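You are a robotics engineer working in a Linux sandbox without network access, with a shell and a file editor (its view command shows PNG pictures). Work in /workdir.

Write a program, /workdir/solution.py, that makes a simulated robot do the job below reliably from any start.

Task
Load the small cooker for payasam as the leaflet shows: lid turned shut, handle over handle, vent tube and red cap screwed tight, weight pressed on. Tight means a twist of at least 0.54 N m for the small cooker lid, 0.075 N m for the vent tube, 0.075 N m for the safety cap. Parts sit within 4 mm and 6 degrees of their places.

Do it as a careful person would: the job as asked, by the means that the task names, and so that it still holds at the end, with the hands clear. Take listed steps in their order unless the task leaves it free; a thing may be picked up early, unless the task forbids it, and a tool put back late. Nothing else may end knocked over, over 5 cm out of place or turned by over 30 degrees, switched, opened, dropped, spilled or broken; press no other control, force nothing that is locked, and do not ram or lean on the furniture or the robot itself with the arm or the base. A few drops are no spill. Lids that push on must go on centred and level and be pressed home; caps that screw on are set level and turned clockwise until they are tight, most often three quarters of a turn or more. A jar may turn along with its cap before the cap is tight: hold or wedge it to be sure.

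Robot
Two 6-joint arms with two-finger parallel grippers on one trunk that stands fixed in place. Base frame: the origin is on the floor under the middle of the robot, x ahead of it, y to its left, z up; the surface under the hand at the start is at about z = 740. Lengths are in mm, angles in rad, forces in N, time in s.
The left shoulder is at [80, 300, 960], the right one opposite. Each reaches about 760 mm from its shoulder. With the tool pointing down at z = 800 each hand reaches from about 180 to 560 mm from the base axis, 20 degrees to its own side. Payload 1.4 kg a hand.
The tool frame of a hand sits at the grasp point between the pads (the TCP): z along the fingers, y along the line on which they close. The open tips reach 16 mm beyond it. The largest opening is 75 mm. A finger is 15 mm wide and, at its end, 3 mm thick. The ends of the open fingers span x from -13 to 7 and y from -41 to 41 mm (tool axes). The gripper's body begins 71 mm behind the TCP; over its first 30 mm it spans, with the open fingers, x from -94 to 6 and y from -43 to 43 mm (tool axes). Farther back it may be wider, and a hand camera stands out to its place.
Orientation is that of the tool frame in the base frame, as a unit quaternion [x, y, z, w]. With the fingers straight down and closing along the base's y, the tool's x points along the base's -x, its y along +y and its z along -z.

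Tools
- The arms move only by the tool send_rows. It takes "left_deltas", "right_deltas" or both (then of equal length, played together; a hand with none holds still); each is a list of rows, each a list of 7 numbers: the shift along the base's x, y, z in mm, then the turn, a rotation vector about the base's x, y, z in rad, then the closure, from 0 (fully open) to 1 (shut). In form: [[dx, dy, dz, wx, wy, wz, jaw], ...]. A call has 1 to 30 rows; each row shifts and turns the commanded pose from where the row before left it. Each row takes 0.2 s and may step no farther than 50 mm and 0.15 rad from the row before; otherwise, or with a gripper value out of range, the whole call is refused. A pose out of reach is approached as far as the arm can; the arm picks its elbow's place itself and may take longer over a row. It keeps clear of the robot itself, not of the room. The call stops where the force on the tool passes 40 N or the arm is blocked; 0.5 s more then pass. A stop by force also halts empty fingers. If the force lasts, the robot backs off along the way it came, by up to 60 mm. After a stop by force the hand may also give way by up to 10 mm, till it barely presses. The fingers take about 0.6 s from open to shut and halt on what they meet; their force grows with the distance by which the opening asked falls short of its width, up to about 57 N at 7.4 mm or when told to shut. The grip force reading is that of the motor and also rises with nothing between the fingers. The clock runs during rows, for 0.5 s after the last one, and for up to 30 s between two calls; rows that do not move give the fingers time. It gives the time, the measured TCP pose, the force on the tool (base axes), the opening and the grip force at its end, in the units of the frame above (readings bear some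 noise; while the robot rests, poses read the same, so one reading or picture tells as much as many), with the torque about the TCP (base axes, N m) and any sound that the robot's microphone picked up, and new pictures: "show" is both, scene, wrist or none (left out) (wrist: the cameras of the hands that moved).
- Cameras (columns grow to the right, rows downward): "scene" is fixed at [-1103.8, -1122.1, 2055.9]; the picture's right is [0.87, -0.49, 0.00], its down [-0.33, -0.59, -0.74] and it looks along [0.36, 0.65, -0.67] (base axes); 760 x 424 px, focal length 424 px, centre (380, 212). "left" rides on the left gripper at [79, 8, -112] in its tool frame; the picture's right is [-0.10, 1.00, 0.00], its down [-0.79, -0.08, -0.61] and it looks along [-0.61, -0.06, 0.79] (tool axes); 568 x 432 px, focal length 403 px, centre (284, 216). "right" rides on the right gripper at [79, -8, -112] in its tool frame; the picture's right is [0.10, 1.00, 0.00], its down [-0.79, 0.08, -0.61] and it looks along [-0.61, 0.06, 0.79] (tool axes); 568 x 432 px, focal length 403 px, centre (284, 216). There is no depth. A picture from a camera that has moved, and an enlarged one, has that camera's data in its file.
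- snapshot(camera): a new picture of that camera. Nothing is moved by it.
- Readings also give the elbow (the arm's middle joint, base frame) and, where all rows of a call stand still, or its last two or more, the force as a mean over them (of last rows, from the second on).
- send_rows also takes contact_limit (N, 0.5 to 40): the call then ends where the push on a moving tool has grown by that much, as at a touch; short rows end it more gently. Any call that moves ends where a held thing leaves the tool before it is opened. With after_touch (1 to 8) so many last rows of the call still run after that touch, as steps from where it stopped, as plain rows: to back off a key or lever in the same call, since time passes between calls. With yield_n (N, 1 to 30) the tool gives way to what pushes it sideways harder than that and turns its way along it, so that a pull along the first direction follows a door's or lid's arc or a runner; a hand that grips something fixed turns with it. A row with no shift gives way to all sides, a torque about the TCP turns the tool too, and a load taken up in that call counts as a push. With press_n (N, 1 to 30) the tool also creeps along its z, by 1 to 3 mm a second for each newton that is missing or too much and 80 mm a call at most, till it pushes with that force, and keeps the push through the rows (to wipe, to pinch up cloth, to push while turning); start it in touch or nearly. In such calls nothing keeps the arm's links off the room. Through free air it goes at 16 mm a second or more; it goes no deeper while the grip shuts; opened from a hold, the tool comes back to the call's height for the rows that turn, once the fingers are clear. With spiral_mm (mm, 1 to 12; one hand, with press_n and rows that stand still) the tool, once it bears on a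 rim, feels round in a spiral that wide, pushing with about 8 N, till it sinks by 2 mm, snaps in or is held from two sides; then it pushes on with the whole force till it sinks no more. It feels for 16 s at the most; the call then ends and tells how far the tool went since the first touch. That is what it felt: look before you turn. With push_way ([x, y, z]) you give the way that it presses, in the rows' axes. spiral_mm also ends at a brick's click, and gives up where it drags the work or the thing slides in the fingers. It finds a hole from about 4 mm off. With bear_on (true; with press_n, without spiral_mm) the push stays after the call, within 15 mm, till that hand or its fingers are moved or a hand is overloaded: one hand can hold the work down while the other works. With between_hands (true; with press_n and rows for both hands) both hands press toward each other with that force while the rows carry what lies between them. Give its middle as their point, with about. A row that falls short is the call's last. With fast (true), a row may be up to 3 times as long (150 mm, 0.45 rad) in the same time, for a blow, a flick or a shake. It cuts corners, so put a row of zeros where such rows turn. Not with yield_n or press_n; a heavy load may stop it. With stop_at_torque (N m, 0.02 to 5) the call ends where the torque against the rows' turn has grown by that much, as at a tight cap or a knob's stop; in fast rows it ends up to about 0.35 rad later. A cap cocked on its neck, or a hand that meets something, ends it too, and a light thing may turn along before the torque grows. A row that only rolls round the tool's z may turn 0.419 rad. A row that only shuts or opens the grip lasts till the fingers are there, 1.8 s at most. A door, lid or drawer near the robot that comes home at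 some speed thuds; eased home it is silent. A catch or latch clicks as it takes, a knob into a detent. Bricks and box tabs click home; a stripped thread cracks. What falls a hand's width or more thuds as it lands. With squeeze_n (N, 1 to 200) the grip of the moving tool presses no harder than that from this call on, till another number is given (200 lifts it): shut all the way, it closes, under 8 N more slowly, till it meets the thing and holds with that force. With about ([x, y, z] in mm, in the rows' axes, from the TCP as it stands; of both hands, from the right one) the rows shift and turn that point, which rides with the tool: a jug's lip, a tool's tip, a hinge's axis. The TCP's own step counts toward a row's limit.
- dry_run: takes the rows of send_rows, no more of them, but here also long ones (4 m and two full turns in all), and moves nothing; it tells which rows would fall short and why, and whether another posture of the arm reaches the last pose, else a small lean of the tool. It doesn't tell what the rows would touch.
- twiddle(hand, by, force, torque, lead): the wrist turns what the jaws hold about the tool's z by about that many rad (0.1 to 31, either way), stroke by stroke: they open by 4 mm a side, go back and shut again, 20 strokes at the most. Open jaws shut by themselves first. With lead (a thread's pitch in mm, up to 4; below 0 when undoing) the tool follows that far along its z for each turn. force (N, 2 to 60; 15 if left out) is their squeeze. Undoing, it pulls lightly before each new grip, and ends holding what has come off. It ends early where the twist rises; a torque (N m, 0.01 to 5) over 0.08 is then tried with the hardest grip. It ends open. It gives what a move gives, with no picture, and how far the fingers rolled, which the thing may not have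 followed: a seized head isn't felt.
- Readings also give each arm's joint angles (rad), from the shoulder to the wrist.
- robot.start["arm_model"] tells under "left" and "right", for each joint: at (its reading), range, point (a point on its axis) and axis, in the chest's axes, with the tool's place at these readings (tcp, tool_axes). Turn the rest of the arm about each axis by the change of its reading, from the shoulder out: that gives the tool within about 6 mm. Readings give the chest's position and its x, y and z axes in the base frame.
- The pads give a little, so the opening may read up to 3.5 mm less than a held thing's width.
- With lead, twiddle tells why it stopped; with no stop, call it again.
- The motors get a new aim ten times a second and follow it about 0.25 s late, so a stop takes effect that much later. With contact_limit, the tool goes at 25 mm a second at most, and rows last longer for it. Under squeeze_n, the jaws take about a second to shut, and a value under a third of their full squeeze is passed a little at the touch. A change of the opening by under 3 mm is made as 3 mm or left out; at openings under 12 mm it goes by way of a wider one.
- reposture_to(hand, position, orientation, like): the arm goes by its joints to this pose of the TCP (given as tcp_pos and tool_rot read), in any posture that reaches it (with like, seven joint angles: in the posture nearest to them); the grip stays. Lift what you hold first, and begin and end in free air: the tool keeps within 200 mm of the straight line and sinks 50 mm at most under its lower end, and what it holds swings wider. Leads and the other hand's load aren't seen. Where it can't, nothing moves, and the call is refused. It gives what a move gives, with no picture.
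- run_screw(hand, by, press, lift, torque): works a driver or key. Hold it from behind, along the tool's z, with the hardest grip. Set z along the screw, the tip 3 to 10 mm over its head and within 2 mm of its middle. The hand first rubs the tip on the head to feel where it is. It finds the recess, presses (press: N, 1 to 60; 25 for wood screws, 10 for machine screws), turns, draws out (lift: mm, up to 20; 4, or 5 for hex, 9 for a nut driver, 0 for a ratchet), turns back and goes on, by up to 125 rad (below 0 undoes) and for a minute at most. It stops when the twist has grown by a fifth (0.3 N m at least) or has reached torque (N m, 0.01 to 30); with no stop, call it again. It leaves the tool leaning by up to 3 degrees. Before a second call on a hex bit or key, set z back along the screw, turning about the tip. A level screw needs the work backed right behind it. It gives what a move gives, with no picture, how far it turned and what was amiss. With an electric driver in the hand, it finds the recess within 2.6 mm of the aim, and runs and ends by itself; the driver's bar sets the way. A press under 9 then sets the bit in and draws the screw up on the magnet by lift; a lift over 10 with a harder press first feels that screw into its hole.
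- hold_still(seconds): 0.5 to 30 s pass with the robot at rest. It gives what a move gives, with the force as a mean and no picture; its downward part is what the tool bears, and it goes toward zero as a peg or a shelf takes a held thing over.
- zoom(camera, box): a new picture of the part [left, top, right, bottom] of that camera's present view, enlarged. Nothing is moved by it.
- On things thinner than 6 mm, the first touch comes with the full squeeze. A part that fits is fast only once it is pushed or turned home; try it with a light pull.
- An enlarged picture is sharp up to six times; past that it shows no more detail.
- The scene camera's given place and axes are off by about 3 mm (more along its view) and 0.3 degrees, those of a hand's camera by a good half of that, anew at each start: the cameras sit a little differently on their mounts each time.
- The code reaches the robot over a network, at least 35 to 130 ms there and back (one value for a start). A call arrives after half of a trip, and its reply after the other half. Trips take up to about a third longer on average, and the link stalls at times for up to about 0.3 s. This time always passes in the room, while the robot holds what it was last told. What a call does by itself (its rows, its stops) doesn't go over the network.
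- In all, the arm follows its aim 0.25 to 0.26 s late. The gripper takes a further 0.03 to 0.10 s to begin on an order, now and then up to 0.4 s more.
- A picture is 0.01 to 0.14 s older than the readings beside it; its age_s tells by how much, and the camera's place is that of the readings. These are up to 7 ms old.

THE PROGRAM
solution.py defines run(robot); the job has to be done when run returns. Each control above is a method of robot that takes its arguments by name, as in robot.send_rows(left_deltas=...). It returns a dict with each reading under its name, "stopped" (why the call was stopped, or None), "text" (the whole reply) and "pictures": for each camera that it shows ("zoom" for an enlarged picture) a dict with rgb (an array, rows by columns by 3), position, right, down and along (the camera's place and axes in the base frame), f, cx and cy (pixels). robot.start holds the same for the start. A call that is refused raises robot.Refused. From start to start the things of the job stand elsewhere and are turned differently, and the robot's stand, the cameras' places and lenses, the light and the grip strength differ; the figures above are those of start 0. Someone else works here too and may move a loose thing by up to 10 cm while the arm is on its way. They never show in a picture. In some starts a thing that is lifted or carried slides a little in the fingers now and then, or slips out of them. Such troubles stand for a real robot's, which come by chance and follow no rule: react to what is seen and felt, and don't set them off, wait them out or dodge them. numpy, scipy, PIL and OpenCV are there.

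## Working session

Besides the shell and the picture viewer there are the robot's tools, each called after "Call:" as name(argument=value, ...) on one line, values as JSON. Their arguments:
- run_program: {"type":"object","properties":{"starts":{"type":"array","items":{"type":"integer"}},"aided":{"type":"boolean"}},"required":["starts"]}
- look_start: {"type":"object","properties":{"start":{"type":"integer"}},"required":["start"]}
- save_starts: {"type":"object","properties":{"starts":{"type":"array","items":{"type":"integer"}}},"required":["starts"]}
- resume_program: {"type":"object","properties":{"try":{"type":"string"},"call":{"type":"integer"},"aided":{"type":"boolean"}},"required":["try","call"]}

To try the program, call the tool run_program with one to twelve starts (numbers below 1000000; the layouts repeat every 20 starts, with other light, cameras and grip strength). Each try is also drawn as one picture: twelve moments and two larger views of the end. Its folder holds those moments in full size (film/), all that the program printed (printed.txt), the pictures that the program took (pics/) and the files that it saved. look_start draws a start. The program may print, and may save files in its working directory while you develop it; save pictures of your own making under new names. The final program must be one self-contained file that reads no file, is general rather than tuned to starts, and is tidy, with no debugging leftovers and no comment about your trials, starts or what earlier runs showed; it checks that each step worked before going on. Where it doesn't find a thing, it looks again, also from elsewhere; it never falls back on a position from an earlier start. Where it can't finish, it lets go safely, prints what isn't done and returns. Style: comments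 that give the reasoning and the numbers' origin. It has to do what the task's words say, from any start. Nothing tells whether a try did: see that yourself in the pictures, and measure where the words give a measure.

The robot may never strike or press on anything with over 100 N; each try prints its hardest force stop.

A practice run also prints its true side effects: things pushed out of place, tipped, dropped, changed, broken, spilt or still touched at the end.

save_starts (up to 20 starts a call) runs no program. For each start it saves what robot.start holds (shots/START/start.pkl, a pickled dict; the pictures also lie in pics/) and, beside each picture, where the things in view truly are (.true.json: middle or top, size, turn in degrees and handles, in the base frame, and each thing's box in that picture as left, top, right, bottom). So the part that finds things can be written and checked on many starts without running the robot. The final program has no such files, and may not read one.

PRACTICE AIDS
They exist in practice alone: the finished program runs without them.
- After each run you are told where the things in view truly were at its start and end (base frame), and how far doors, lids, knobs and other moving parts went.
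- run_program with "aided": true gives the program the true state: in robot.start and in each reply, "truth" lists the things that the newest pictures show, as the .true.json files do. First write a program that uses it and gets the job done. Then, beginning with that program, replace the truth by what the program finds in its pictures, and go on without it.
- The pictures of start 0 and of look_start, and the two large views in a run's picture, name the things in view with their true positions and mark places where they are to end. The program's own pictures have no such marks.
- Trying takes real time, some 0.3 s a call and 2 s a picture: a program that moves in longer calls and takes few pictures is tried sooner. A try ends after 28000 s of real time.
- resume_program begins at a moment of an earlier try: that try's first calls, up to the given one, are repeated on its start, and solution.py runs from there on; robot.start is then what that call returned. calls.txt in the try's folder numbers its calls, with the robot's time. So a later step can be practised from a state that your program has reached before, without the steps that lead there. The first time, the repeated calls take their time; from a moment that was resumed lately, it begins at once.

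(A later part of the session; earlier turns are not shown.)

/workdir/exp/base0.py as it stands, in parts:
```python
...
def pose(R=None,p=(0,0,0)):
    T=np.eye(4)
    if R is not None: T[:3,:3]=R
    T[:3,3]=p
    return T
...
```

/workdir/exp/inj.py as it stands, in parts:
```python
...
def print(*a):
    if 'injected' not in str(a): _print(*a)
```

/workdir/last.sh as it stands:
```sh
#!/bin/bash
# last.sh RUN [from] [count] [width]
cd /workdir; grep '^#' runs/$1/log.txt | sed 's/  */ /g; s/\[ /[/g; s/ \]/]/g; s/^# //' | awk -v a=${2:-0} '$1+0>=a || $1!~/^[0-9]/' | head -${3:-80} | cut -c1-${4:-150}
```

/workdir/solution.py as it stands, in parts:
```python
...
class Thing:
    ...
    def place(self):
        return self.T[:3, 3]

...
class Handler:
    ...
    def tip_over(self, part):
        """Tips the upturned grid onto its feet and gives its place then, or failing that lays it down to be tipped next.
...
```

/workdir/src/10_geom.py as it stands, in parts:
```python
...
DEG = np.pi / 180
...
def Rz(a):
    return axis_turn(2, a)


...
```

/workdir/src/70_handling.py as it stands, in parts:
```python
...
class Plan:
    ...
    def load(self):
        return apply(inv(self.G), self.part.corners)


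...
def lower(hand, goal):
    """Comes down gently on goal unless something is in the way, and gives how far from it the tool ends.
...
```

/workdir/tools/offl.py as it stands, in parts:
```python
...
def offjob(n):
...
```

```bash
cd /workdir && cat > tools/sounds.py <<'E'
import pickle,sys
for run in sys.argv[1:]:
    st,log,_=pickle.load(open(f'runs/{run}/log.pkl','rb')); print('==',run)
    last=None
    for i,(n,kw,r) in enumerate(log):
        for l in r['text'].split('\n'):
            if any(w in l.lower() for w in('sound','thud','heard','click','microphone')): print(i+1,n,l[:140])
        for t in r.get('truth') or []:
            if t['name']=='cooker grid': last=(i+1,{k:v for k,v in t.items() if k in('middle','size','turn','tilt')})
    print(last)
    del st,log
E
python3 tools/sounds.py 092_start4 092_start8 092_start1 092_start14; ./last.sh 092_start4 366 40 150;  ./last.sh 092_start1 372 200 150 | grep -vE "large|small|inspect"
```

```text
== 092_start4
(425, {'size': [120.0, 120.0, 18.0], 'tilt': 0})
== 092_start8
(378, {'size': [120.0, 120.0, 18.0], 'tilt': 0})
== 092_start1
(685, {'size': [120.0, 120.0, 18.0], 'tilt': 0})
== 092_start14
(322, {'size': [120.0, 120.0, 18.0], 'tilt': 0})
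368 plan upturned grid right 0.52 pick[560. -238. 765.] z[0.63 0.14 -0.77] place[540. -135. 843.] z[-0. 0.94 -0.34] w10.0
377 lower 0.7 [-0.9 -1.1 0.8]
378 sink 2 0.5 [-3. 0. 2.2]
379 grip 9.9 [-1.9 -0.3 3.3]
387 lower 0.5 [-2.2 2. -0.7]
392 fit fit_large grid r s0.96 n72 d[-6.93 5.45 0.25] tilt0.0 err[4.07 2.45 0.25]
392 fit fit_large grid r s0.96 n72 d[-6.86 5.39 0.14] tilt0.4 err[4.14 2.39 0.14]
392 plan grid right 1.94 pick[572. -178. 768.] z[0.26 0.22 -0.94] place[415. -104. 795.] z[-0.06 0.4 -0.92] w3
395 fit fit_large grid r s0.93 n66 d[0.47 1.78 0.49] tilt0.0 err[4.55 4.23 0.49]
395 fit fit_large grid r s0.93 n66 d[0.55 1.9 0.38] tilt0.2 err[4.62 4.35 0.38]
399 fit fit_large grid r s0.93 n70 d[0.13 -0.41 -0.41] tilt0.0 err[4.67 3.82 -0.41]
399 fit fit_large grid r s0.93 n70 d[0.11 -0.49 -0.35] tilt0.1 err[4.66 3.74 -0.35]
402 lower 1.7 [0.4 -0.9 2.6]
403 grip 1.9 [-0.7 -0.3 4.2]
405 fit regard grid r s0.96 n72 d[5.99 -0.08 -11.13] tilt8.9 err[5.33 2.55 0.63]
407 fit regard grid r s0.96 n72 d[-0. 0.15 -0.07] tilt21.6 err[5.46 3.44 0.27]
407 fit fit_large body r s0.69 n60 d[-0.06 1.87 -1.91] tilt0.0 
413 lower 0.4 [-0.6 -0.2 1.2]
414 fit fit_large body r s0.44 n38 d[0.29 0.49 -0.19] tilt0.0 
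418 lower 0.9 [0.6 1.7 0.3]
423 fit fit_large cooker r s0.72 n164 d[-0.35 -2.64 0.08] tilt0.0 err[3.04 0.37 0.08]
423 fit inspect grid r s0.96 n72 d[0.51 -0.87 0.41] tilt1.3 err[3.78 1.49 0.41]
423 fit inspect grid r s0.96 n72 d[0.55 -0.73 0.68] tilt2.0 err[3.81 1.63 0.68]
423 inspect grid True [0.51 -0.87 4.41] TRUE[-0.23 -1.99 4.] y-65 t0
423 CHECKPOINT grid
372 grip 0.0 [-1.2 -0.3 -0.2]
372 INJECT grid at [127. -59. 203.] TRUE[82.29 -40.55 156.] y-50 t16
372 TROUBLE injected
430 plan upturned grid right 0.23 pick[531. -145. 765.] z[0.24 -0.6 -0.77] place[537. -154. 842.] z[0.22 0.93 -0.31] w10.0
443 lower 1.8 [-1.3 -0.5 4.7]
444 sink 2 0.0 [-0.4 0.9 6.]
445 grip 10.1 [1.6 1.5 6.6]
452 lower 0.5 [-1.8 1.5 0.5]
457 plan grid right 1.94 pick[571. -211. 768.] z[0.3 0.17 -0.94] place[415. -115. 795.] z[0.01 0.4 -0.92] w3
465 lower 2.7 [-3.7 -1.2 4.7]
466 grip 2.4 [-0.8 -0.1 7.4]
468 fit regard grid r s0.96 n72 d[1.93 -3.46 -13.74] tilt9.4 err[6.75 -0.25 1.55]
470 fit regard grid r s0.96 n72 d[0.11 -0.13 0.14] tilt22.6 err[5.81 -0.04 0.67]
471 TROUBLE the right hand was stopped on its way (stopped in row 7 (right hand): the held thing left the tool; the commanded pose is now the measured
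580 plan upturned grid right 0.46 pick[345. -386. 792.] z[0.43 0.47 -0.77] place[542. -154. 841.] z[0.33 0.89 -0.31] w10.0
590 lower 1.9 [-0.5 0.9 1.]
591 sink 2 1.7 [-1.4 1.1 2.4]
592 grip 10.1 [0.4 0.3 3.2]
600 lower 1.6 [0.2 -0.5 0.]
606 plan grid right 1.94 pick[554. -223. 768.] z[0.32 0.12 -0.94] place[415. -115. 795.] z[0.01 0.4 -0.92] w3
616 lower 2.2 [0.1 -0.4 8.6]
617 grip 1.8 [-1.7 -0.9 9.]
619 fit regard grid r s0.96 n72 d[5.88 -1.99 -12.02] tilt8.8 err[6.12 -0.19 1.09]
621 fit regard grid r s0.96 n72 d[0.07 0.08 -0.05] tilt22.5 err[5.48 0.82 0.06]
621 TROUBLE the cooker is not where it was
627 lower 3.7 [-0.9 1.2 9.5]
636 plan grid right 1.94 pick[559. -222. 768.] z[0.32 0.12 -0.94] place[415. -115. 795.] z[0.01 0.4 -0.92] w3
645 lower 2.8 [-1.7 -1. 5.4]
646 grip 2.1 [-3.5 -1.3 5.3]
648 fit regard grid r s0.96 n72 d[2.57 -3.26 -13.55] tilt9.3 err[6.4 -0.62 1.02]
650 fit regard grid r s0.96 n72 d[0.03 0.01 -0.12] tilt22.6 err[5.67 0.51 0.17]
657 lower 1.6 [0.4 0.2 0.5]
662 lower 1.8 [0.2 0.3 0.4]
677 lower 2.0 [1.4 1. 5.8]
679 nudged grid [-2.06 -1.71] lag4.0 TRUE[0.82 1.87 4.] y108 t0
683 CHECKPOINT grid
```

```bash
cd /workdir && printf 'def run(robot):\n    robot.hold_still(seconds=1)\n' > solution.py; sed -n '150p;180p;200p;280p;392p' runs/092_start4/calls.txt | cut -c1-100
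```

```text
150 376.5 s send_rows
180 449.4 s send_rows
200 488.1 s send_rows
280 685.0 s send_rows
392 950.8 s send_rows
```

Call:
resume_program(try="092_start4", call=180)

```text
start 4: the program ran to its end; ended at 451 s after 1 calls; force stops 0; side effects: none; picture: runs/093_start4/film.png
truly, at the start (base frame, mm): small cooker middle [483.0, -162.0, 801.0], turned 180.0 degrees; cooker grid middle [550.0, 33.0, 753.0], turned 92.0 degrees; dal pan middle [410.0, -365.0, 762.0], turned 90.0 degrees; jaggery pan middle [560.0, -365.0, 762.0], turned 90.0 degrees; pan cover middle [390.0, 29.0, 757.0], turned 92.0 degrees; rubber gasket middle [485.0, -605.0, 749.0], turned 90.0 degrees; small cooker lid middle [464.0, 228.0, 769.0], turned -88.0 degrees; vent tube middle [718.0, -436.0, 750.0], turned 152.0 degrees; safety cap middle [353.0, -445.0, 751.0], turned -99.0 degrees; whistle weight middle [421.0, -466.0, 756.0], turned -176.0 degrees; green tray middle [466.0, 171.0, 746.0], turned -88.0 degrees; green tray middle [485.0, -505.0, 746.0], turned -90.0 degrees
truly, at the end (base frame, mm): small cooker middle [344.0, -111.0, 801.0], turned 139.0 degrees; cooker grid middle [529.0, -140.0, 749.0], turned -159.0 degrees; dal pan middle [410.0, -365.0, 762.0], turned 90.0 degrees; jaggery pan middle [560.0, -365.0, 762.0], turned 90.0 degrees; pan cover middle [390.0, 29.0, 757.0], turned 92.0 degrees; rubber gasket middle [485.0, -605.0, 749.0], turned 90.0 degrees; small cooker lid middle [464.0, 228.0, 769.0], turned -88.0 degrees; vent tube middle [718.0, -436.0, 750.0], turned 152.0 degrees; safety cap middle [353.0, -445.0, 751.0], turned -99.0 degrees; whistle weight middle [421.0, -464.0, 757.0], turned 94.0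 degrees; cooker leaflet middle [806.0, -129.0, 873.0], turned -76.0 degrees; green tray middle [466.0, 171.0, 746.0], turned -88.0 degrees; green tray middle [485.0, -505.0, 746.0], turned -90.0 degrees
```

Call:
resume_program(try="092_start4", call=100)

```text
start 4: the program ran to its end; ended at 242 s after 1 calls; force stops 0; side effects: none; picture: runs/094_start4/film.png
truly, at the start (base frame, mm): small cooker middle [483.0, -162.0, 801.0], turned 180.0 degrees; cooker grid middle [550.0, 33.0, 753.0], turned 92.0 degrees; dal pan middle [410.0, -365.0, 762.0], turned 90.0 degrees; jaggery pan middle [560.0, -365.0, 762.0], turned 90.0 degrees; pan cover middle [390.0, 29.0, 757.0], turned 92.0 degrees; rubber gasket middle [485.0, -605.0, 749.0], turned 90.0 degrees; small cooker lid middle [464.0, 228.0, 769.0], turned -88.0 degrees; vent tube middle [718.0, -436.0, 750.0], turned 152.0 degrees; safety cap middle [353.0, -445.0, 751.0], turned -99.0 degrees; whistle weight middle [421.0, -466.0, 756.0], turned -176.0 degrees; green tray middle [466.0, 171.0, 746.0], turned -88.0 degrees; green tray middle [485.0, -505.0, 746.0], turned -90.0 degrees
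truly, at the end (base frame, mm): small cooker middle [344.0, -111.0, 801.0], turned 139.0 degrees; cooker grid middle [422.0, -286.0, 772.0], turned -20.0 degrees; dal pan middle [410.0, -365.0, 762.0], turned 90.0 degrees; jaggery pan middle [560.0, -365.0, 762.0], turned 90.0 degrees; pan cover middle [390.0, 29.0, 757.0], turned 92.0 degrees; rubber gasket middle [485.0, -605.0, 749.0], turned 90.0 degrees; small cooker lid middle [464.0, 228.0, 769.0], turned -88.0 degrees; vent tube middle [718.0, -436.0, 750.0], turned 152.0 degrees; safety cap middle [353.0, -445.0, 751.0], turned -99.0 degrees; whistle weight middle [421.0, -464.0, 757.0], turned 94.0 degrees; green tray middle [466.0, 171.0, 746.0], turned -88.0 degrees
```

Call:
resume_program(try="092_start4", call=280)

```text
start 4: the program ran to its end; ended at 687 s after 1 calls; force stops 0; side effects: sc grid was dropped, not set down; picture: runs/095_start4/film.png
truly, at the start (base frame, mm): small cooker middle [483.0, -162.0, 801.0], turned 180.0 degrees; cooker grid middle [550.0, 33.0, 753.0], turned 92.0 degrees; dal pan middle [410.0, -365.0, 762.0], turned 90.0 degrees; jaggery pan middle [560.0, -365.0, 762.0], turned 90.0 degrees; pan cover middle [390.0, 29.0, 757.0], turned 92.0 degrees; rubber gasket middle [485.0, -605.0, 749.0], turned 90.0 degrees; small cooker lid middle [464.0, 228.0, 769.0], turned -88.0 degrees; vent tube middle [718.0, -436.0, 750.0], turned 152.0 degrees; safety cap middle [353.0, -445.0, 751.0], turned -99.0 degrees; whistle weight middle [421.0, -466.0, 756.0], turned -176.0 degrees; green tray middle [466.0, 171.0, 746.0], turned -88.0 degrees; green tray middle [485.0, -505.0, 746.0], turned -90.0 degrees
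truly, at the end (base frame, mm): small cooker middle [343.0, -110.0, 801.0], turned 139.0 degrees; cooker grid middle [611.0, -229.0, 749.0], turned -107.0 degrees; dal pan middle [410.0, -365.0, 762.0], turned 90.0 degrees; jaggery pan middle [560.0, -365.0, 762.0], turned 90.0 degrees; pan cover middle [390.0, 29.0, 757.0], turned 92.0 degrees; rubber gasket middle [485.0, -605.0, 749.0], turned 90.0 degrees; small cooker lid middle [464.0, 228.0, 769.0], turned -88.0 degrees; vent tube middle [718.0, -436.0, 750.0], turned 152.0 degrees; safety cap middle [353.0, -445.0, 751.0], turned -99.0 degrees; whistle weight middle [421.0, -464.0, 757.0], turned 94.0 degrees; green tray middle [466.0, 171.0, 746.0], turned -88.0 degrees; green tray middle [485.0, -505.0, 746.0], turned -90.0 degrees; cooker leaflet middle [806.0, -129.0, 873.0], turned -76.0 degrees
```

```bash
cd /workdir && cat src/*.py > solution.py && cp solution.py final_v6.py && cat tools/offl.py && ls tools
```

```text
import sys; sys.path.insert(0,'/workdir/tools')
from dev import *
exec(open('/workdir/exp/truths.py').read(),globals())
TN={'cooker':'small cooker','grid':'cooker grid','dal pan':'dal pan','jaggery pan':'jaggery pan','pan cover':'pan cover','gasket':'rubber gasket','lid':'small cooker lid','vent tube':'vent tube','red cap':'safety cap','weight':'whistle weight'}
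def tpose(t):
    c=np.array(t['centre'],float); y=t['yaw']*DEG
    if t['tilt']>45: return pose(Rz(y)@Ry(np.pi/2),c)@at(0,0,-t['size'][2]/2)
    return pose(Rz(y),c-{'small cooker':42.7,'small cooker lid':48}.get(t['name'],0)*heading(y)-UP*t['size'][2]/2)
def offjob(n):
    st=pickle.load(open(f'/workdir/shots/{n}/start.pkl','rb')); J=Job(FakeRobot(st)); t=J.table
    d={x['name']:x for x in LAYOUTS[n]}
    for p in t.parts:
        if TN[p.name] in d: p.T=tpose(d[TN[p.name]])
    tr=sorted([x for x in LAYOUTS[n] if x['name']=='green tray'],key=lambda x:-x['centre'][1])
    t.trays=np.array([[*x['centre'][:2],x['yaw']*DEG+np.pi/2] for x in tr])
    t.furniture=[Thing("tray", TRAY_SOLIDS, pose(Rz(yaw), (x, y, TABLE))) for x, y, yaw in t.trays]
    x0=t.trays[1][0]-185; t.top=np.array([[x0,t.trays[1][1]-250],[x0+700,t.trays[1][1]-250],[x0+700,t.trays[0][1]+250],[x0,t.trays[0][1]+250]])
    if 'cooker leaflet' in d:
        l=d['cooker leaflet']; t.leaflet=Thing('leaflet',[Box((0,60),(-210,210),(0,328))],pose(Rz(l['yaw']*DEG+np.pi/2),[*l['centre'][:2],740])@at(-96)@pose(Ry(36*DEG)))
    return J
atcalls.py
atstate.py
audit.py
ba.py
ba2.py
cal2.py
cal3.py
cal4.py
cal5.py
cal6.py
cal7.py
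callof.py
cp.py
dev.py
dims.py
ed.py
errm.py
errm2.py
errm3.py
fits.py
full.py
gridset.py
hits.py
inner.py
inpot.py
lay.py
lids.py
mc.py
meas.py
mem.py
moved.py
offl.py
pics.py
plans.py
plans2.py
plot.py
radial.py
replay.py
rs.py
rz.py
sfm.py
sheet.py
smalleval.py
smallreg.py
smallset.py
sounds.py
stages.py
stud.py
surv.py
tr.py
traycal.py
upv.py
vis.py
v3 unaided run 077: 232,233,234,237,255,256,259 OK by end truth (pics lost in restart); 250 FAILED (vent dropped, then 5x fingers met something); 233 4x 'cap no longer on stud'. v3 total 15/16
```

```bash
cd /workdir; cat > /tmp/t1.py <<'E'
import sys; sys.path.insert(0,'/workdir/tools')
from offl import *
import time
J=offjob(4); t=J.table; H=J.handler
t.cooker.T=pose(Rz(139*DEG),[376,-139,740])
up=[v for k,v in {**vars(J),**vars(t)}.items() if getattr(v,'name','')=='upturned grid']
print(up, [k for k in vars(J)], [k for k in vars(t)])
E
python3 /tmp/t1.py; grep -n "def locate_grid" -A32 src/80_steps.py
```

```text
[<dev.Part object at 0x7fec1f817980>] ['rig', 'table', 'handler', 'cooker', 'layers', 'lid', 'vent', 'cap', 'weight', 'plans', 'misses', 'stops'] ['rig', 'parts', 'cooker', 'cover', 'gasket', 'lid', 'upturned', 'loaded', 'carried', 'trays', 'furniture', 'top', 'leaflet', 'latest', 'shunned']
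252:    def locate_grid(self):
253-        """Finds the grid on the table. If it has slipped and landed feet up, it is turned over first."""
254-        table, grid, upturned = self.table, self.layers[0], self.table.upturned
255-        for count in range(5):
256-            if upturned.T is None:
257-                if table.seek(grid):
258-                    return
259-                upturned.T = grid.T
260-            grid.T = None
261-            self.fish_out(upturned)
262-            if table.seek(upturned):
263-                place = self.handler.tip_over(upturned)
264-                if place is not None:
265-                    grid.T, upturned.T = pose(p=place), None
266-            else:  # it may have slipped once more, and landed on its feet
267-                grid.T, upturned.T = upturned.T, None
268-                if count:
269-                    break
270-        raise Trouble("the grid is nowhere to be seen on its feet")
271-
272-    def nudge(self, part, way, lag):
273-        """Slides a layer along way with the shut fingers. The soft arm has to aim farther by lag.
274-
275-        They push at its rim from the inside. They don't get to the grid's rim, so they press on its plate and drag it.
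276-        """
277-        layer = LAYERS[part.name]
278-        (radius, height), dragged = layer.push, part.face == "holed"
279-        poses, costs = fingertips(unit(way))
280-        poses = shifted(poses, self.aim(part) + radius * unit(way) + UP * height)
281-        run_up, things, options = 0 if dragged else 8 * unit(way), self.table.things(part), []
282-        for hand in self.rig.hands:
283-            for off in (0, 15, 30) if dragged else (0,):
284-                ends = shifted(poses, poses[:, :3, 0] * [off, off, 0])
```

```bash
cd /workdir && cat > /tmp/t1.py <<'E'
import sys; sys.path.insert(0,'/workdir/tools')
from offl import *
import time
J=offjob(4); t=J.table; H=J.handler
t.cooker.T=pose(Rz(139*DEG),[376,-139,740])
up=t.upturned; J.layers[0].T=None
def shift(plan,**o): print('shift',plan and (plan.hand.side,round(plan.good,2),plan.pick[:3,3].round(),plan.place[:3,3].round(),plan.place[:3,2].round(2),plan.part.name),o)
H.shift=shift
for p in ([600,-140,740],[730,-100,740],[700,-500,740],[700,150,740]):
    up.T=pose(Rz(.3),p); t0=time.time(); print(p,H.tip_over(up),round(time.time()-t0,1))
# force the lay-down branch
up.T=pose(Rz(.3),[600,-140,740]); orig=H.plan; n=[0]
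def plan(*a,**k):
    n[0]+=1
    return None if n[0]==1 else orig(*a,**k)
H.plan=plan; t0=time.time(); print('forced',H.tip_over(up),round(time.time()-t0,1))
E
python3 /tmp/t1.py; cmp solution.py final_v6.py
```

```text
shift ('right', np.float64(0.57), array([ 559., -102.,  765.]), array([ 540., -145.,  843.]), array([-0.  ,  0.94, -0.34]), 'upturned grid') {'slack': 17}
[600, -140, 740] [ 540. -150.  740.] 0.7
shift ('right', np.float64(0.53), array([ 676., -117.,  764.]), array([ 540., -144.,  845.]), array([-0.  ,  0.88, -0.47]), 'upturned grid') {'slack': 17}
[730, -100, 740] [ 540. -150.  740.] 0.4
shift ('right', np.float64(0.4), array([ 659., -462.,  765.]), array([ 540., -145.,  843.]), array([-0.  ,  0.94, -0.34]), 'upturned grid') {'slack': 17}
[700, -500, 740] [ 540. -150.  740.] 0.4
shift ('left', np.float64(-0.68), array([646., 133., 764.]), array([519.,   4., 849.]), array([-0.15, -0.87, -0.47]), 'upturned grid') {'slack': 17}
[700, 150, 740] [520.  10. 744.] 0.5
shift ('right', np.float64(0.36), array([ 589., -188.,  766.]), array([ 530., -140.,  766.]), array([ 0.  ,  0.34, -0.94]), 'upturned grid') {'slack': 17}
forced None 24.7
```

Call:
run_program(starts=[300,301,302,303,304,305,306,307], aided=false)

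```text
start 300: the program ran to its end; ended at 1491 s after 722 calls; force stops 0; side effects: none; picture: runs/096_start300/film.png
truly, at the start (base frame, mm): small cooker middle [395.0, -180.0, 801.0], turned 180.0 degrees; cooker grid middle [454.0, 11.0, 753.0], turned 84.0 degrees; dal pan middle [310.0, -365.0, 762.0], turned 90.0 degrees; jaggery pan middle [460.0, -365.0, 762.0], turned 90.0 degrees; pan cover middle [295.0, 29.0, 757.0], turned 84.0 degrees; rubber gasket middle [439.0, -609.0, 749.0], turned -110.0 degrees; small cooker lid middle [397.0, 215.0, 769.0], turned -96.0 degrees; vent tube middle [561.0, -339.0, 750.0], turned 65.0 degrees; safety cap middle [418.0, -455.0, 751.0], turned -110.0 degrees; whistle weight middle [222.0, -461.0, 752.0], turned 89.0 degrees; green tray middle [390.0, 159.0, 746.0], turned -96.0 degrees; green tray middle [385.0, -505.0, 746.0], turned -90.0 degrees; cooker leaflet middle [702.0, -187.0, 873.0], turned -93.0 degrees
truly, at the end (base frame, mm): small cooker middle [318.0, -105.0, 801.0], turned 124.0 degrees; small cooker lid middle [315.0, -101.0, 877.0], turned 124.0 degrees; vent tube middle [342.0, -140.0, 909.0], turned -37.0 degrees; safety cap middle [371.0, -184.0, 901.0], turned -4.0 degrees; whistle weight middle [342.0, -140.0, 929.0], turned 177.0 degrees; green tray middle [385.0, -505.0, 746.0], turned -90.0 degrees; green tray middle [390.0, 159.0, 746.0], turned -96.0 degrees
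Done.

start 301: the program ran to its end; ended at 1610 s after 758 calls; force stops 0; side effects: none; picture: runs/096_start301/film.png
truly, at the start (base frame, mm): small cooker middle [495.0, -180.0, 801.0], turned 180.0 degrees; cooker grid middle [583.0, 10.0, 753.0], turned 86.0 degrees; dal pan middle [433.0, -368.0, 762.0], turned 92.0 degrees; jaggery pan middle [583.0, -363.0, 762.0], turned 92.0 degrees; pan cover middle [441.0, 6.0, 758.0], turned -5.0 degrees; rubber gasket middle [516.0, -605.0, 749.0], turned 92.0 degrees; small cooker lid middle [518.0, 212.0, 769.0], turned -94.0 degrees; vent tube middle [638.0, -458.0, 754.0], turned -116.0 degrees; safety cap middle [424.0, -448.0, 751.0], turned -3.0 degrees; whistle weight middle [402.0, -534.0, 756.0], turned 28.0 degrees; green tray middle [513.0, 155.0, 746.0], turned -94.0 degrees; green tray middle [513.0, -505.0, 746.0], turned -88.0 degrees
truly, at the end (base frame, mm): small cooker middle [370.0, -89.0, 801.0], turned 101.0 degrees; small cooker lid middle [369.0, -84.0, 877.0], turned 101.0 degrees; vent tube middle [379.0, -131.0, 909.0], turned -94.0 degrees; safety cap middle [389.0, -182.0, 901.0], turned 94.0 degrees; whistle weight middle [379.0, -131.0, 929.0], turned -154.0 degrees; green tray middle [513.0, -505.0, 746.0], turned -88.0 degrees; green tray middle [514.0, 155.0, 746.0], turned -94.0 degrees
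Trouble: the jaggery pan slipped out of the fingers.
Trouble: the weight does not hang in the fingers as it should.
Done.

start 302: the program ran to its end; ended at 1449 s after 715 calls; force stops 0; side effects: none; picture: runs/096_start302/film.png
truly, at the start (base frame, mm): small cooker middle [445.0, -130.0, 801.0], turned 180.0 degrees; cooker grid middle [549.0, 55.0, 753.0], turned 91.0 degrees; dal pan middle [360.0, -315.0, 762.0], turned 90.0 degrees; jaggery pan middle [497.0, -302.0, 762.0], turned 90.0 degrees; pan cover middle [374.0, 56.0, 758.0], turned -30.0 degrees; rubber gasket middle [467.0, -560.0, 749.0], turned 90.0 degrees; small cooker lid middle [437.0, 308.0, 769.0], turned 144.0 degrees; vent tube middle [616.0, -338.0, 750.0], turned -80.0 degrees; safety cap middle [346.0, -500.0, 751.0], turned 104.0 degrees; whistle weight middle [373.0, -424.0, 756.0], turned -143.0 degrees; green tray middle [467.0, 194.0, 746.0], turned -89.0 degrees; green tray middle [435.0, -455.0, 746.0], turned -90.0 degrees
truly, at the end (base frame, mm): small cooker middle [304.0, -77.0, 801.0], turned 139.0 degrees; small cooker lid middle [301.0, -73.0, 877.0], turned 138.0 degrees; vent tube middle [336.0, -105.0, 909.0], turned -126.0 degrees; safety cap middle [375.0, -140.0, 901.0], turned -139.0 degrees; whistle weight middle [336.0, -105.0, 929.0], turned 153.0 degrees; green tray middle [435.0, -455.0, 746.0], turned -90.0 degrees; green tray middle [467.0, 194.0, 746.0], turned -89.0 degrees
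Done.

start 303: the program ran to its end; ended at 1622 s after 764 calls; force stops 0; side effects: none; picture: runs/096_start303/film.png
truly, at the start (base frame, mm): small cooker middle [445.0, -80.0, 801.0], turned 180.0 degrees; cooker grid middle [536.0, 119.0, 753.0], turned 87.0 degrees; dal pan middle [358.0, -262.0, 762.0], turned 90.0 degrees; jaggery pan middle [508.0, -261.0, 762.0], turned 90.0 degrees; pan cover middle [376.0, 129.0, 757.0], turned 87.0 degrees; rubber gasket middle [435.0, -501.0, 749.0], turned 90.0 degrees; small cooker lid middle [468.0, 321.0, 769.0], turned -93.0 degrees; vent tube middle [561.0, -349.0, 754.0], turned 112.0 degrees; safety cap middle [485.0, -382.0, 751.0], turned 134.0 degrees; whistle weight middle [389.0, -383.0, 756.0], turned -176.0 degrees; green tray middle [434.0, -401.0, 746.0], turned -90.0 degrees; green tray middle [464.0, 264.0, 746.0], turned -93.0 degrees
truly, at the end (base frame, mm): small cooker middle [319.0, -31.0, 801.0], turned 124.0 degrees; small cooker lid middle [316.0, -27.0, 877.0], turned 124.0 degrees; vent tube middle [343.0, -66.0, 909.0], turned 89.0 degrees; safety cap middle [372.0, -109.0, 901.0], turned -94.0 degrees; whistle weight middle [343.0, -66.0, 929.0], turned -178.0 degrees; green tray middle [434.0, -401.0, 746.0], turned -90.0 degrees; green tray middle [464.0, 264.0, 746.0], turned -93.0 degrees
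Trouble: the cooker is not where it was.
Done.

start 304: the program ran to its end; ended at 1944 s after 896 calls; force stops 0; side effects: none; picture: runs/096_start304/film.png
truly, at the start (base frame, mm): small cooker middle [483.0, -162.0, 801.0], turned 180.0 degrees; cooker grid middle [550.0, 33.0, 753.0], turned 92.0 degrees; dal pan middle [410.0, -365.0, 762.0], turned 90.0 degrees; jaggery pan middle [560.0, -365.0, 762.0], turned 90.0 degrees; pan cover middle [390.0, 29.0, 757.0], turned 92.0 degrees; rubber gasket middle [485.0, -605.0, 749.0], turned 90.0 degrees; small cooker lid middle [464.0, 228.0, 769.0], turned -88.0 degrees; vent tube middle [718.0, -436.0, 750.0], turned 152.0 degrees; safety cap middle [353.0, -445.0, 751.0], turned -99.0 degrees; whistle weight middle [421.0, -466.0, 756.0], turned -176.0 degrees; green tray middle [466.0, 171.0, 746.0], turned -88.0 degrees; green tray middle [485.0, -505.0, 746.0], turned -90.0 degrees
truly, at the end (base frame, mm): small cooker middle [348.0, -100.0, 801.0], turned 133.0 degrees; small cooker lid middle [344.0, -97.0, 877.0], turned 134.0 degrees; vent tube middle [377.0, -131.0, 909.0], turned 165.0 degrees; safety cap middle [413.0, -169.0, 901.0], turned 13.0 degrees; whistle weight middle [377.0, -131.0, 929.0], turned 0.0 degrees; green tray middle [485.0, -505.0, 746.0], turned -90.0 degrees; green tray middle [466.0, 171.0, 746.0], turned -88.0 degrees
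Trouble: the grid slipped out of the fingers.
Trouble: the weight slipped out of the fingers.
Trouble: the weight slipped out of the fingers.
Trouble: the weight does not hang in the fingers as it should.
Done.

start 305: the program ran to its end; ended at 1966 s after 889 calls; force stops 0; side effects: none; picture: runs/096_start305/film.png
truly, at the start (base frame, mm): small cooker middle [475.0, -120.0, 801.0], turned 0.0 degrees; cooker grid middle [510.0, 59.0, 753.0], turned 88.0 degrees; dal pan middle [364.0, -331.0, 762.0], turned -1.0 degrees; jaggery pan middle [502.0, -315.0, 762.0], turned 91.0 degrees; pan cover middle [350.0, 66.0, 757.0], turned 88.0 degrees; rubber gasket middle [429.0, -556.0, 749.0], turned 91.0 degrees; small cooker lid middle [446.0, 304.0, 769.0], turned 145.0 degrees; vent tube middle [616.0, -420.0, 750.0], turned -162.0 degrees; safety cap middle [319.0, -492.0, 751.0], turned -170.0 degrees; whistle weight middle [467.0, -426.0, 756.0], turned -108.0 degrees; green tray middle [436.0, 203.0, 746.0], turned -92.0 degrees; green tray middle [428.0, -456.0, 746.0], turned -89.0 degrees
truly, at the end (base frame, mm): small cooker middle [311.0, -61.0, 801.0], turned 122.0 degrees; small cooker lid middle [309.0, -57.0, 877.0], turned 122.0 degrees; vent tube middle [334.0, -98.0, 909.0], turned 17.0 degrees; safety cap middle [361.0, -142.0, 901.0], turned -31.0 degrees; whistle weight middle [334.0, -98.0, 929.0], turned -36.0 degrees; green tray middle [428.0, -456.0, 746.0], turned -89.0 degrees; green tray middle [436.0, 203.0, 746.0], turned -92.0 degrees
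Trouble: the cooker is not where it was.
Trouble: the cooker is not where it was.
Trouble: the cooker is not where it was.
Trouble: the jaggery pan is not where it was.
Done.

start 306: the program ran to its end; ended at 2529 s after 1115 calls; force stops 0; side effects: none; picture: runs/096_start306/film.png
truly, at the start (base frame, mm): small cooker middle [420.0, -177.0, 801.0], turned 178.0 degrees; cooker grid middle [522.0, 6.0, 753.0], turned 91.0 degrees; dal pan middle [360.0, -365.0, 762.0], turned 90.0 degrees; jaggery pan middle [510.0, -365.0, 762.0], turned 90.0 degrees; pan cover middle [362.0, 3.0, 757.0], turned 91.0 degrees; rubber gasket middle [435.0, -605.0, 749.0], turned 90.0 degrees; small cooker lid middle [437.0, 202.0, 769.0], turned -89.0 degrees; vent tube middle [567.0, -447.0, 754.0], turned 124.0 degrees; safety cap middle [383.0, -451.0, 751.0], turned -130.0 degrees; whistle weight middle [271.0, -458.0, 752.0], turned 80.0 degrees; green tray middle [439.0, 145.0, 746.0], turned -89.0 degrees; green tray middle [435.0, -505.0, 746.0], turned -90.0 degrees
truly, at the end (base frame, mm): small cooker middle [307.0, -137.0, 801.0], turned 139.0 degrees; small cooker lid middle [303.0, -134.0, 877.0], turned 140.0 degrees; vent tube middle [339.0, -165.0, 909.0], turned 85.0 degrees; safety cap middle [379.0, -199.0, 901.0], turned -10.0 degrees; whistle weight middle [339.0, -165.0, 929.0], turned -31.0 degrees; green tray middle [435.0, -505.0, 746.0], turned -90.0 degrees; green tray middle [439.0, 145.0, 746.0], turned -89.0 degrees
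Trouble: the right hand was stopped on its way (stopped in row 16 (right hand): the held thing left the tool; the commanded pose is now the measured one).
Trouble: the grid slipped out of the fingers.
Trouble: the vent tube is not where it was.
Done.

start 307: the program ran to its end; ended at 1550 s after 716 calls; force stops 0; side effects: none; picture: runs/096_start307/film.png
truly, at the start (base frame, mm): small cooker middle [497.0, -124.0, 801.0], turned -174.0 degrees; cooker grid middle [574.0, 73.0, 753.0], turned 85.0 degrees; dal pan middle [410.0, -315.0, 762.0], turned 90.0 degrees; jaggery pan middle [560.0, -315.0, 762.0], turned 90.0 degrees; pan cover middle [414.0, 87.0, 757.0], turned 85.0 degrees; rubber gasket middle [544.0, -556.0, 749.0], turned -3.0 degrees; small cooker lid middle [511.0, 276.0, 769.0], turned -95.0 degrees; vent tube middle [607.0, -403.0, 754.0], turned -72.0 degrees; safety cap middle [515.0, -439.0, 751.0], turned 170.0 degrees; whistle weight middle [392.0, -513.0, 756.0], turned -59.0 degrees; green tray middle [485.0, -455.0, 746.0], turned -90.0 degrees; green tray middle [506.0, 220.0, 746.0], turned -95.0 degrees
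truly, at the end (base frame, mm): small cooker middle [364.0, -20.0, 801.0], turned 111.0 degrees; small cooker lid middle [363.0, -15.0, 877.0], turned 110.0 degrees; vent tube middle [380.0, -60.0, 909.0], turned -64.0 degrees; safety cap middle [397.0, -109.0, 901.0], turned -69.0 degrees; whistle weight middle [380.0, -60.0, 929.0], turned -155.0 degrees; green tray middle [485.0, -455.0, 746.0], turned -90.0 degrees; green tray middle [506.0, 220.0, 746.0], turned -95.0 degrees
Trouble: the lid is not where it was.
Done.
```

```bash
cd /workdir; python3 tools/stages.py 096_start300 096_start301 096_start302 096_start303 096_start304 096_start305 096_start306 096_start307
```

```text
096_start300 ----yybyyybb------rrrrrrr
096_start301 ------yyyybb----rrrrrr
096_start302 ----yyybb----rrrrrrr
096_start303 -----yyyyyybb----rrrrrrrrr
096_start304 -------yybyyyyybbb----rrrrrrr-rr
096_start305 -----
  stages not told apart
096_start306 ---------------yyybb-----rrrrrrrrrrrrrr
096_start307 ----yyybb----
```

View /workdir/pics/a.png

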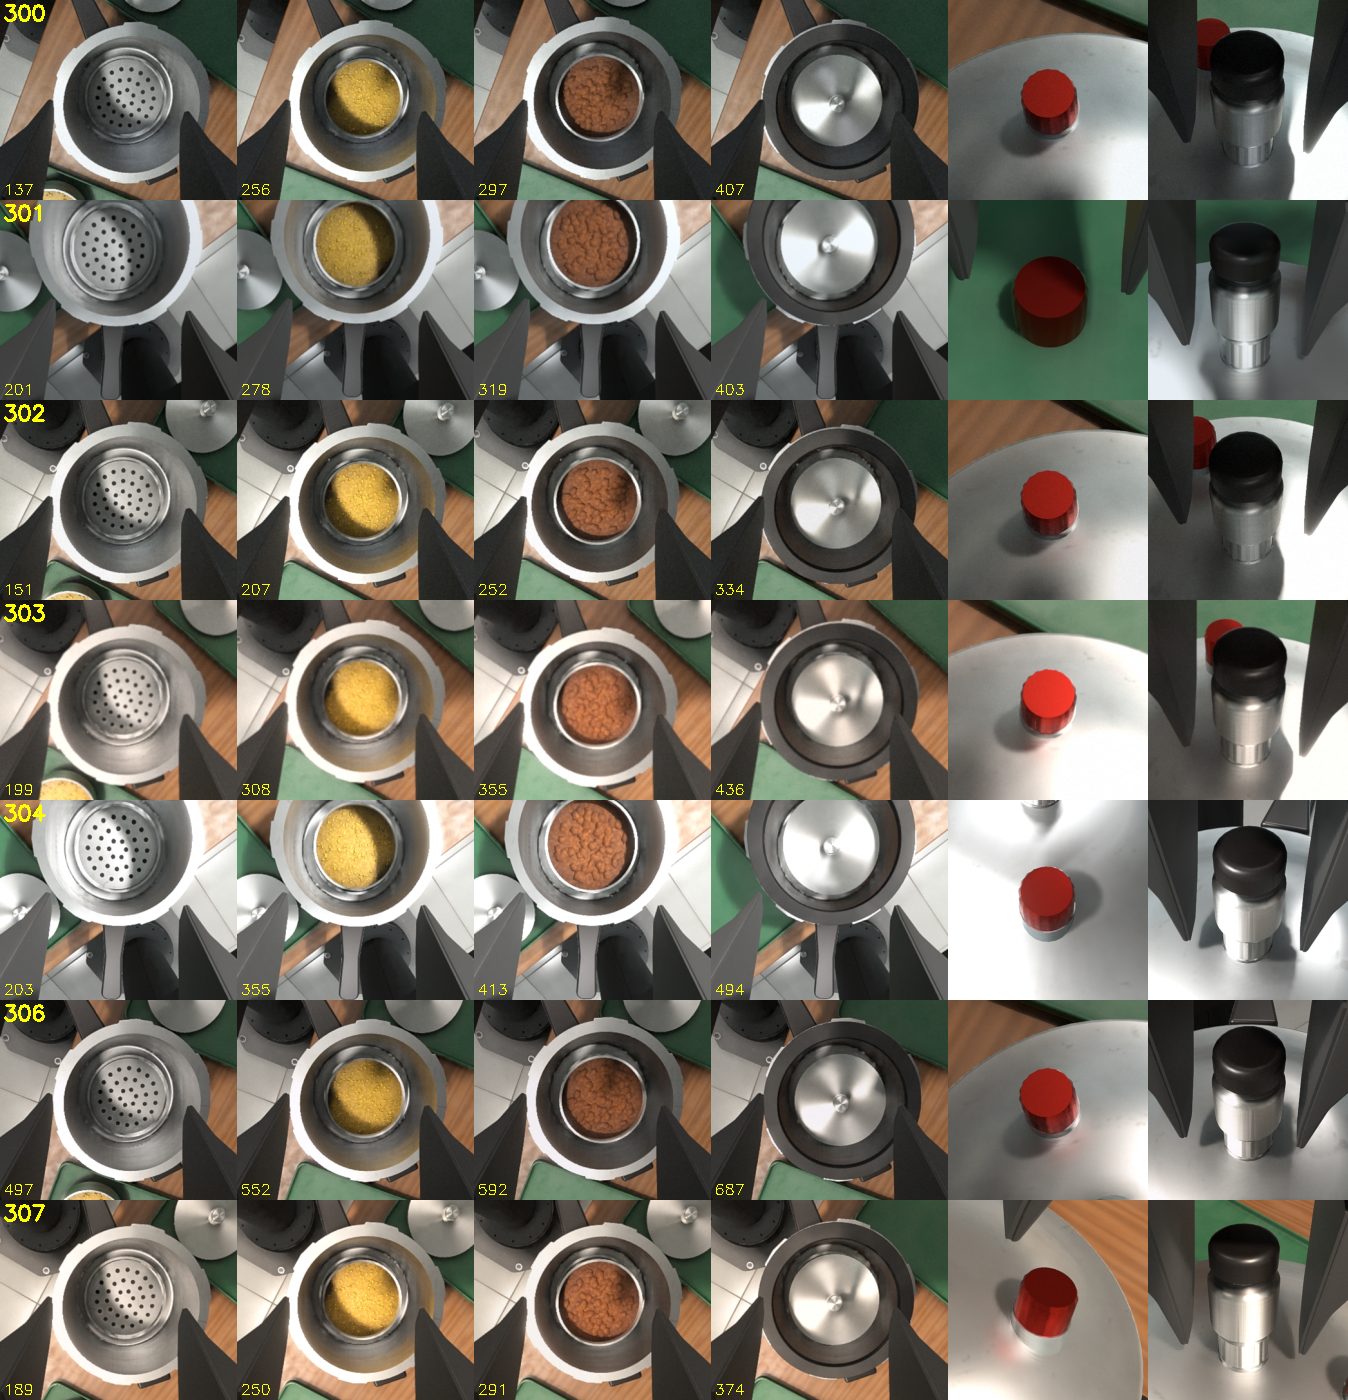

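```bash
cd /workdir && cat tools/stages.py; cat tools/sheet.py; ls runs/096_start305/pics/*.png | wc -l
```

```text
# stages.py RUN ... -> pics/a.png : per try the last steep look at grid, dal, jaggery, gasket, and the last zooms of cap and weight
import sys,glob,os,json,cv2,numpy as np
S=200
num=lambda f:int(os.path.basename(f).split('_')[0])
def looks(run):
    out=[]
    for f in sorted(glob.glob(f'/workdir/runs/{run}/pics/*.json'),key=num):
        if 'scene' in f or 'zoom' in f or num(f)<66: continue
        j=json.load(open(f)); p=np.array(j['position']); R=np.array([j['right'],j['down'],j['along']]); s=R.T@np.array([0,-0.23,1.]); s/=np.linalg.norm(s)
        t=(862-p[2])/s[2]; q=p+t*s
        if 255<t<345 and s[2]<-0.88 and 230<q[0]<420 and -190<q[1]<40: out.append((num(f),cv2.imread(f[:-4]+'png')[:310,100:468]))
    return out
def ch(im): return [k.astype(float)+1 for k in cv2.split(im)]
rows=[]
for run in sys.argv[1:]:
    cs=looks(run); k=''
    for n,im in cs:
        b,g,r=ch(im[20:220,110:-110]); food=(b<0.55*r); yel=(food&(g-b>0.6*(r-b))).mean(); bro=(food&(g-b<0.48*(r-b))&(g-b>0.15*(r-b))).mean()
        B,G,R=ch(im); red=((G<0.6*R)&(np.abs(G-B)<0.1*R)&(R>70)); red=cv2.erode(red.astype(np.uint8),np.ones((4,4))).sum()
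        k+='y' if yel>0.1 else 'r' if red>8 and bro<0.13 and 'b' in k else 'b' if bro>0.13 and 'y' in k else '-'
    print(run,k)
    try:
        y0=k.index('y'); b0=k.index('b'); r0=(k+'r').index('r',b0); y1=k.rindex('y',0,r0); b1=k.index('b',y1); b1+=len(k[b1:])-len(k[b1:].lstrip('b'))-1; pick=[y0-1,y1,b1,r0-1]
    except ValueError: print('  stages not told apart'); continue
    zi=[cv2.imread(f) for f in sorted(glob.glob(f'/workdir/runs/{run}/pics/*zoom*.png'),key=num)[-40:]]
    def redness(im):
        B,G,R=ch(im); h,w=B.shape; return ((G<0.45*R)&(R>70))[h//4:-h//4,w//3:-w//3].mean()
    caps=[im for im in zi if redness(im)>0.2]
    row=[cv2.resize(cs[i][1],(237,S),interpolation=cv2.INTER_AREA) for i in pick]+[cv2.resize(im[::-1,::-1][:,68:500],(S,S),interpolation=cv2.INTER_AREA) for im in ((caps or zi)[-1],zi[-1])]
    for im,i in zip(row,pick): cv2.putText(im,str(cs[i][0]),(3,S-6),0,0.5,(0,255,255),1)
    cv2.putText(row[0],run[-3:],(3,20),0,0.7,(0,255,255),2); rows.append(np.hstack(row))
cv2.imwrite('/workdir/pics/a.png',np.vstack(rows))
# sheet.py RUN from to [cols] [width] [all] -> pics/a.png : an unaided try's own pictures with numbers in a range
import sys,glob,os,cv2,numpy as np
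run,a,b=sys.argv[1],int(sys.argv[2]),int(sys.argv[3]); cols=int(sys.argv[4]) if len(sys.argv)>4 else 6; w=int(sys.argv[5]) if len(sys.argv)>5 else 236
num=lambda f:int(os.path.basename(f).split('_')[0])
fs=[f for f in sorted(glob.glob(f'/workdir/runs/{run}/pics/*.png'),key=num) if a<=num(f)<=b and (len(sys.argv)>6 or 'zoom' not in f)]
print(len(fs),[num(f) for f in fs][:60]); ims=[]
for f in fs[:48]:
    im=cv2.imread(f); im=cv2.resize(im if 'zoom' in f else im[:340],(w,int(w*0.6)),interpolation=cv2.INTER_AREA); cv2.putText(im,os.path.basename(f)[:-4].replace('_left','L').replace('_right','R').replace('_zoom','z'),(3,16),0,0.5,(0,255,255),2); ims.append(im)
while len(ims)%cols: ims.append(ims[0]*0)
cv2.imwrite('/workdir/pics/a.png',np.vstack([np.hstack(ims[k:k+cols]) for k in range(0,len(ims),cols)]))
228
```

```bash
cd /workdir && python3 tools/sheet.py 096_start305 215 530 8 180 | cut -c1-300
```

```text
67 [215, 218, 220, 223, 225, 229, 231, 233, 236, 238, 240, 242, 244, 250, 255, 260, 265, 269, 273, 277, 291, 294, 307, 311, 323, 326, 330, 333, 336, 339, 345, 347, 355, 364, 367, 370, 374, 377, 383, 385, 393, 402, 406, 411, 418, 428, 434, 443, 446, 449, 452, 455, 460, 464, 467, 471, 477, 479, 488, 4
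```

View /workdir/pics/a.png

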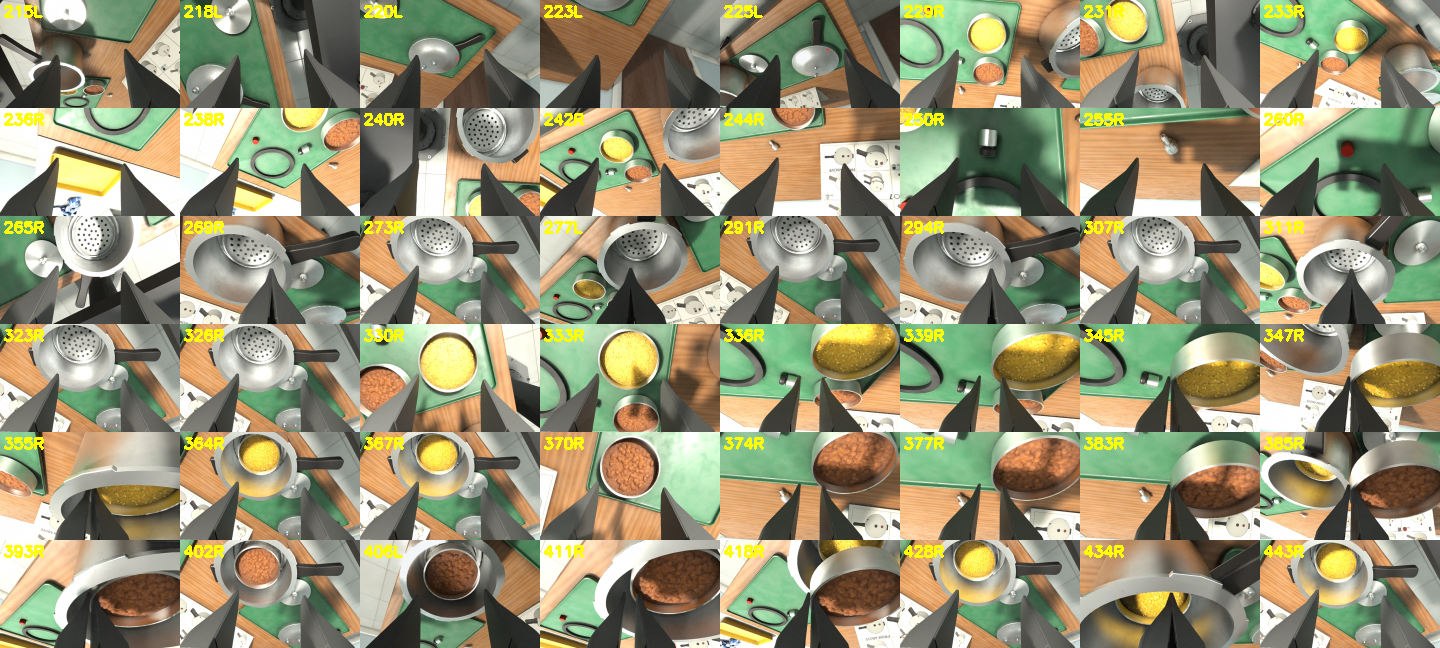

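```bash
cd /workdir && python3 tools/sheet.py 096_start305 443 640 8 180 | cut -c1-300
```

```text
40 [443, 446, 449, 452, 455, 460, 464, 467, 471, 477, 479, 488, 496, 500, 504, 509, 514, 518, 524, 526, 535, 543, 546, 549, 552, 556, 562, 564, 577, 584, 594, 599, 603, 606, 609, 613, 620, 622, 634, 638]
```

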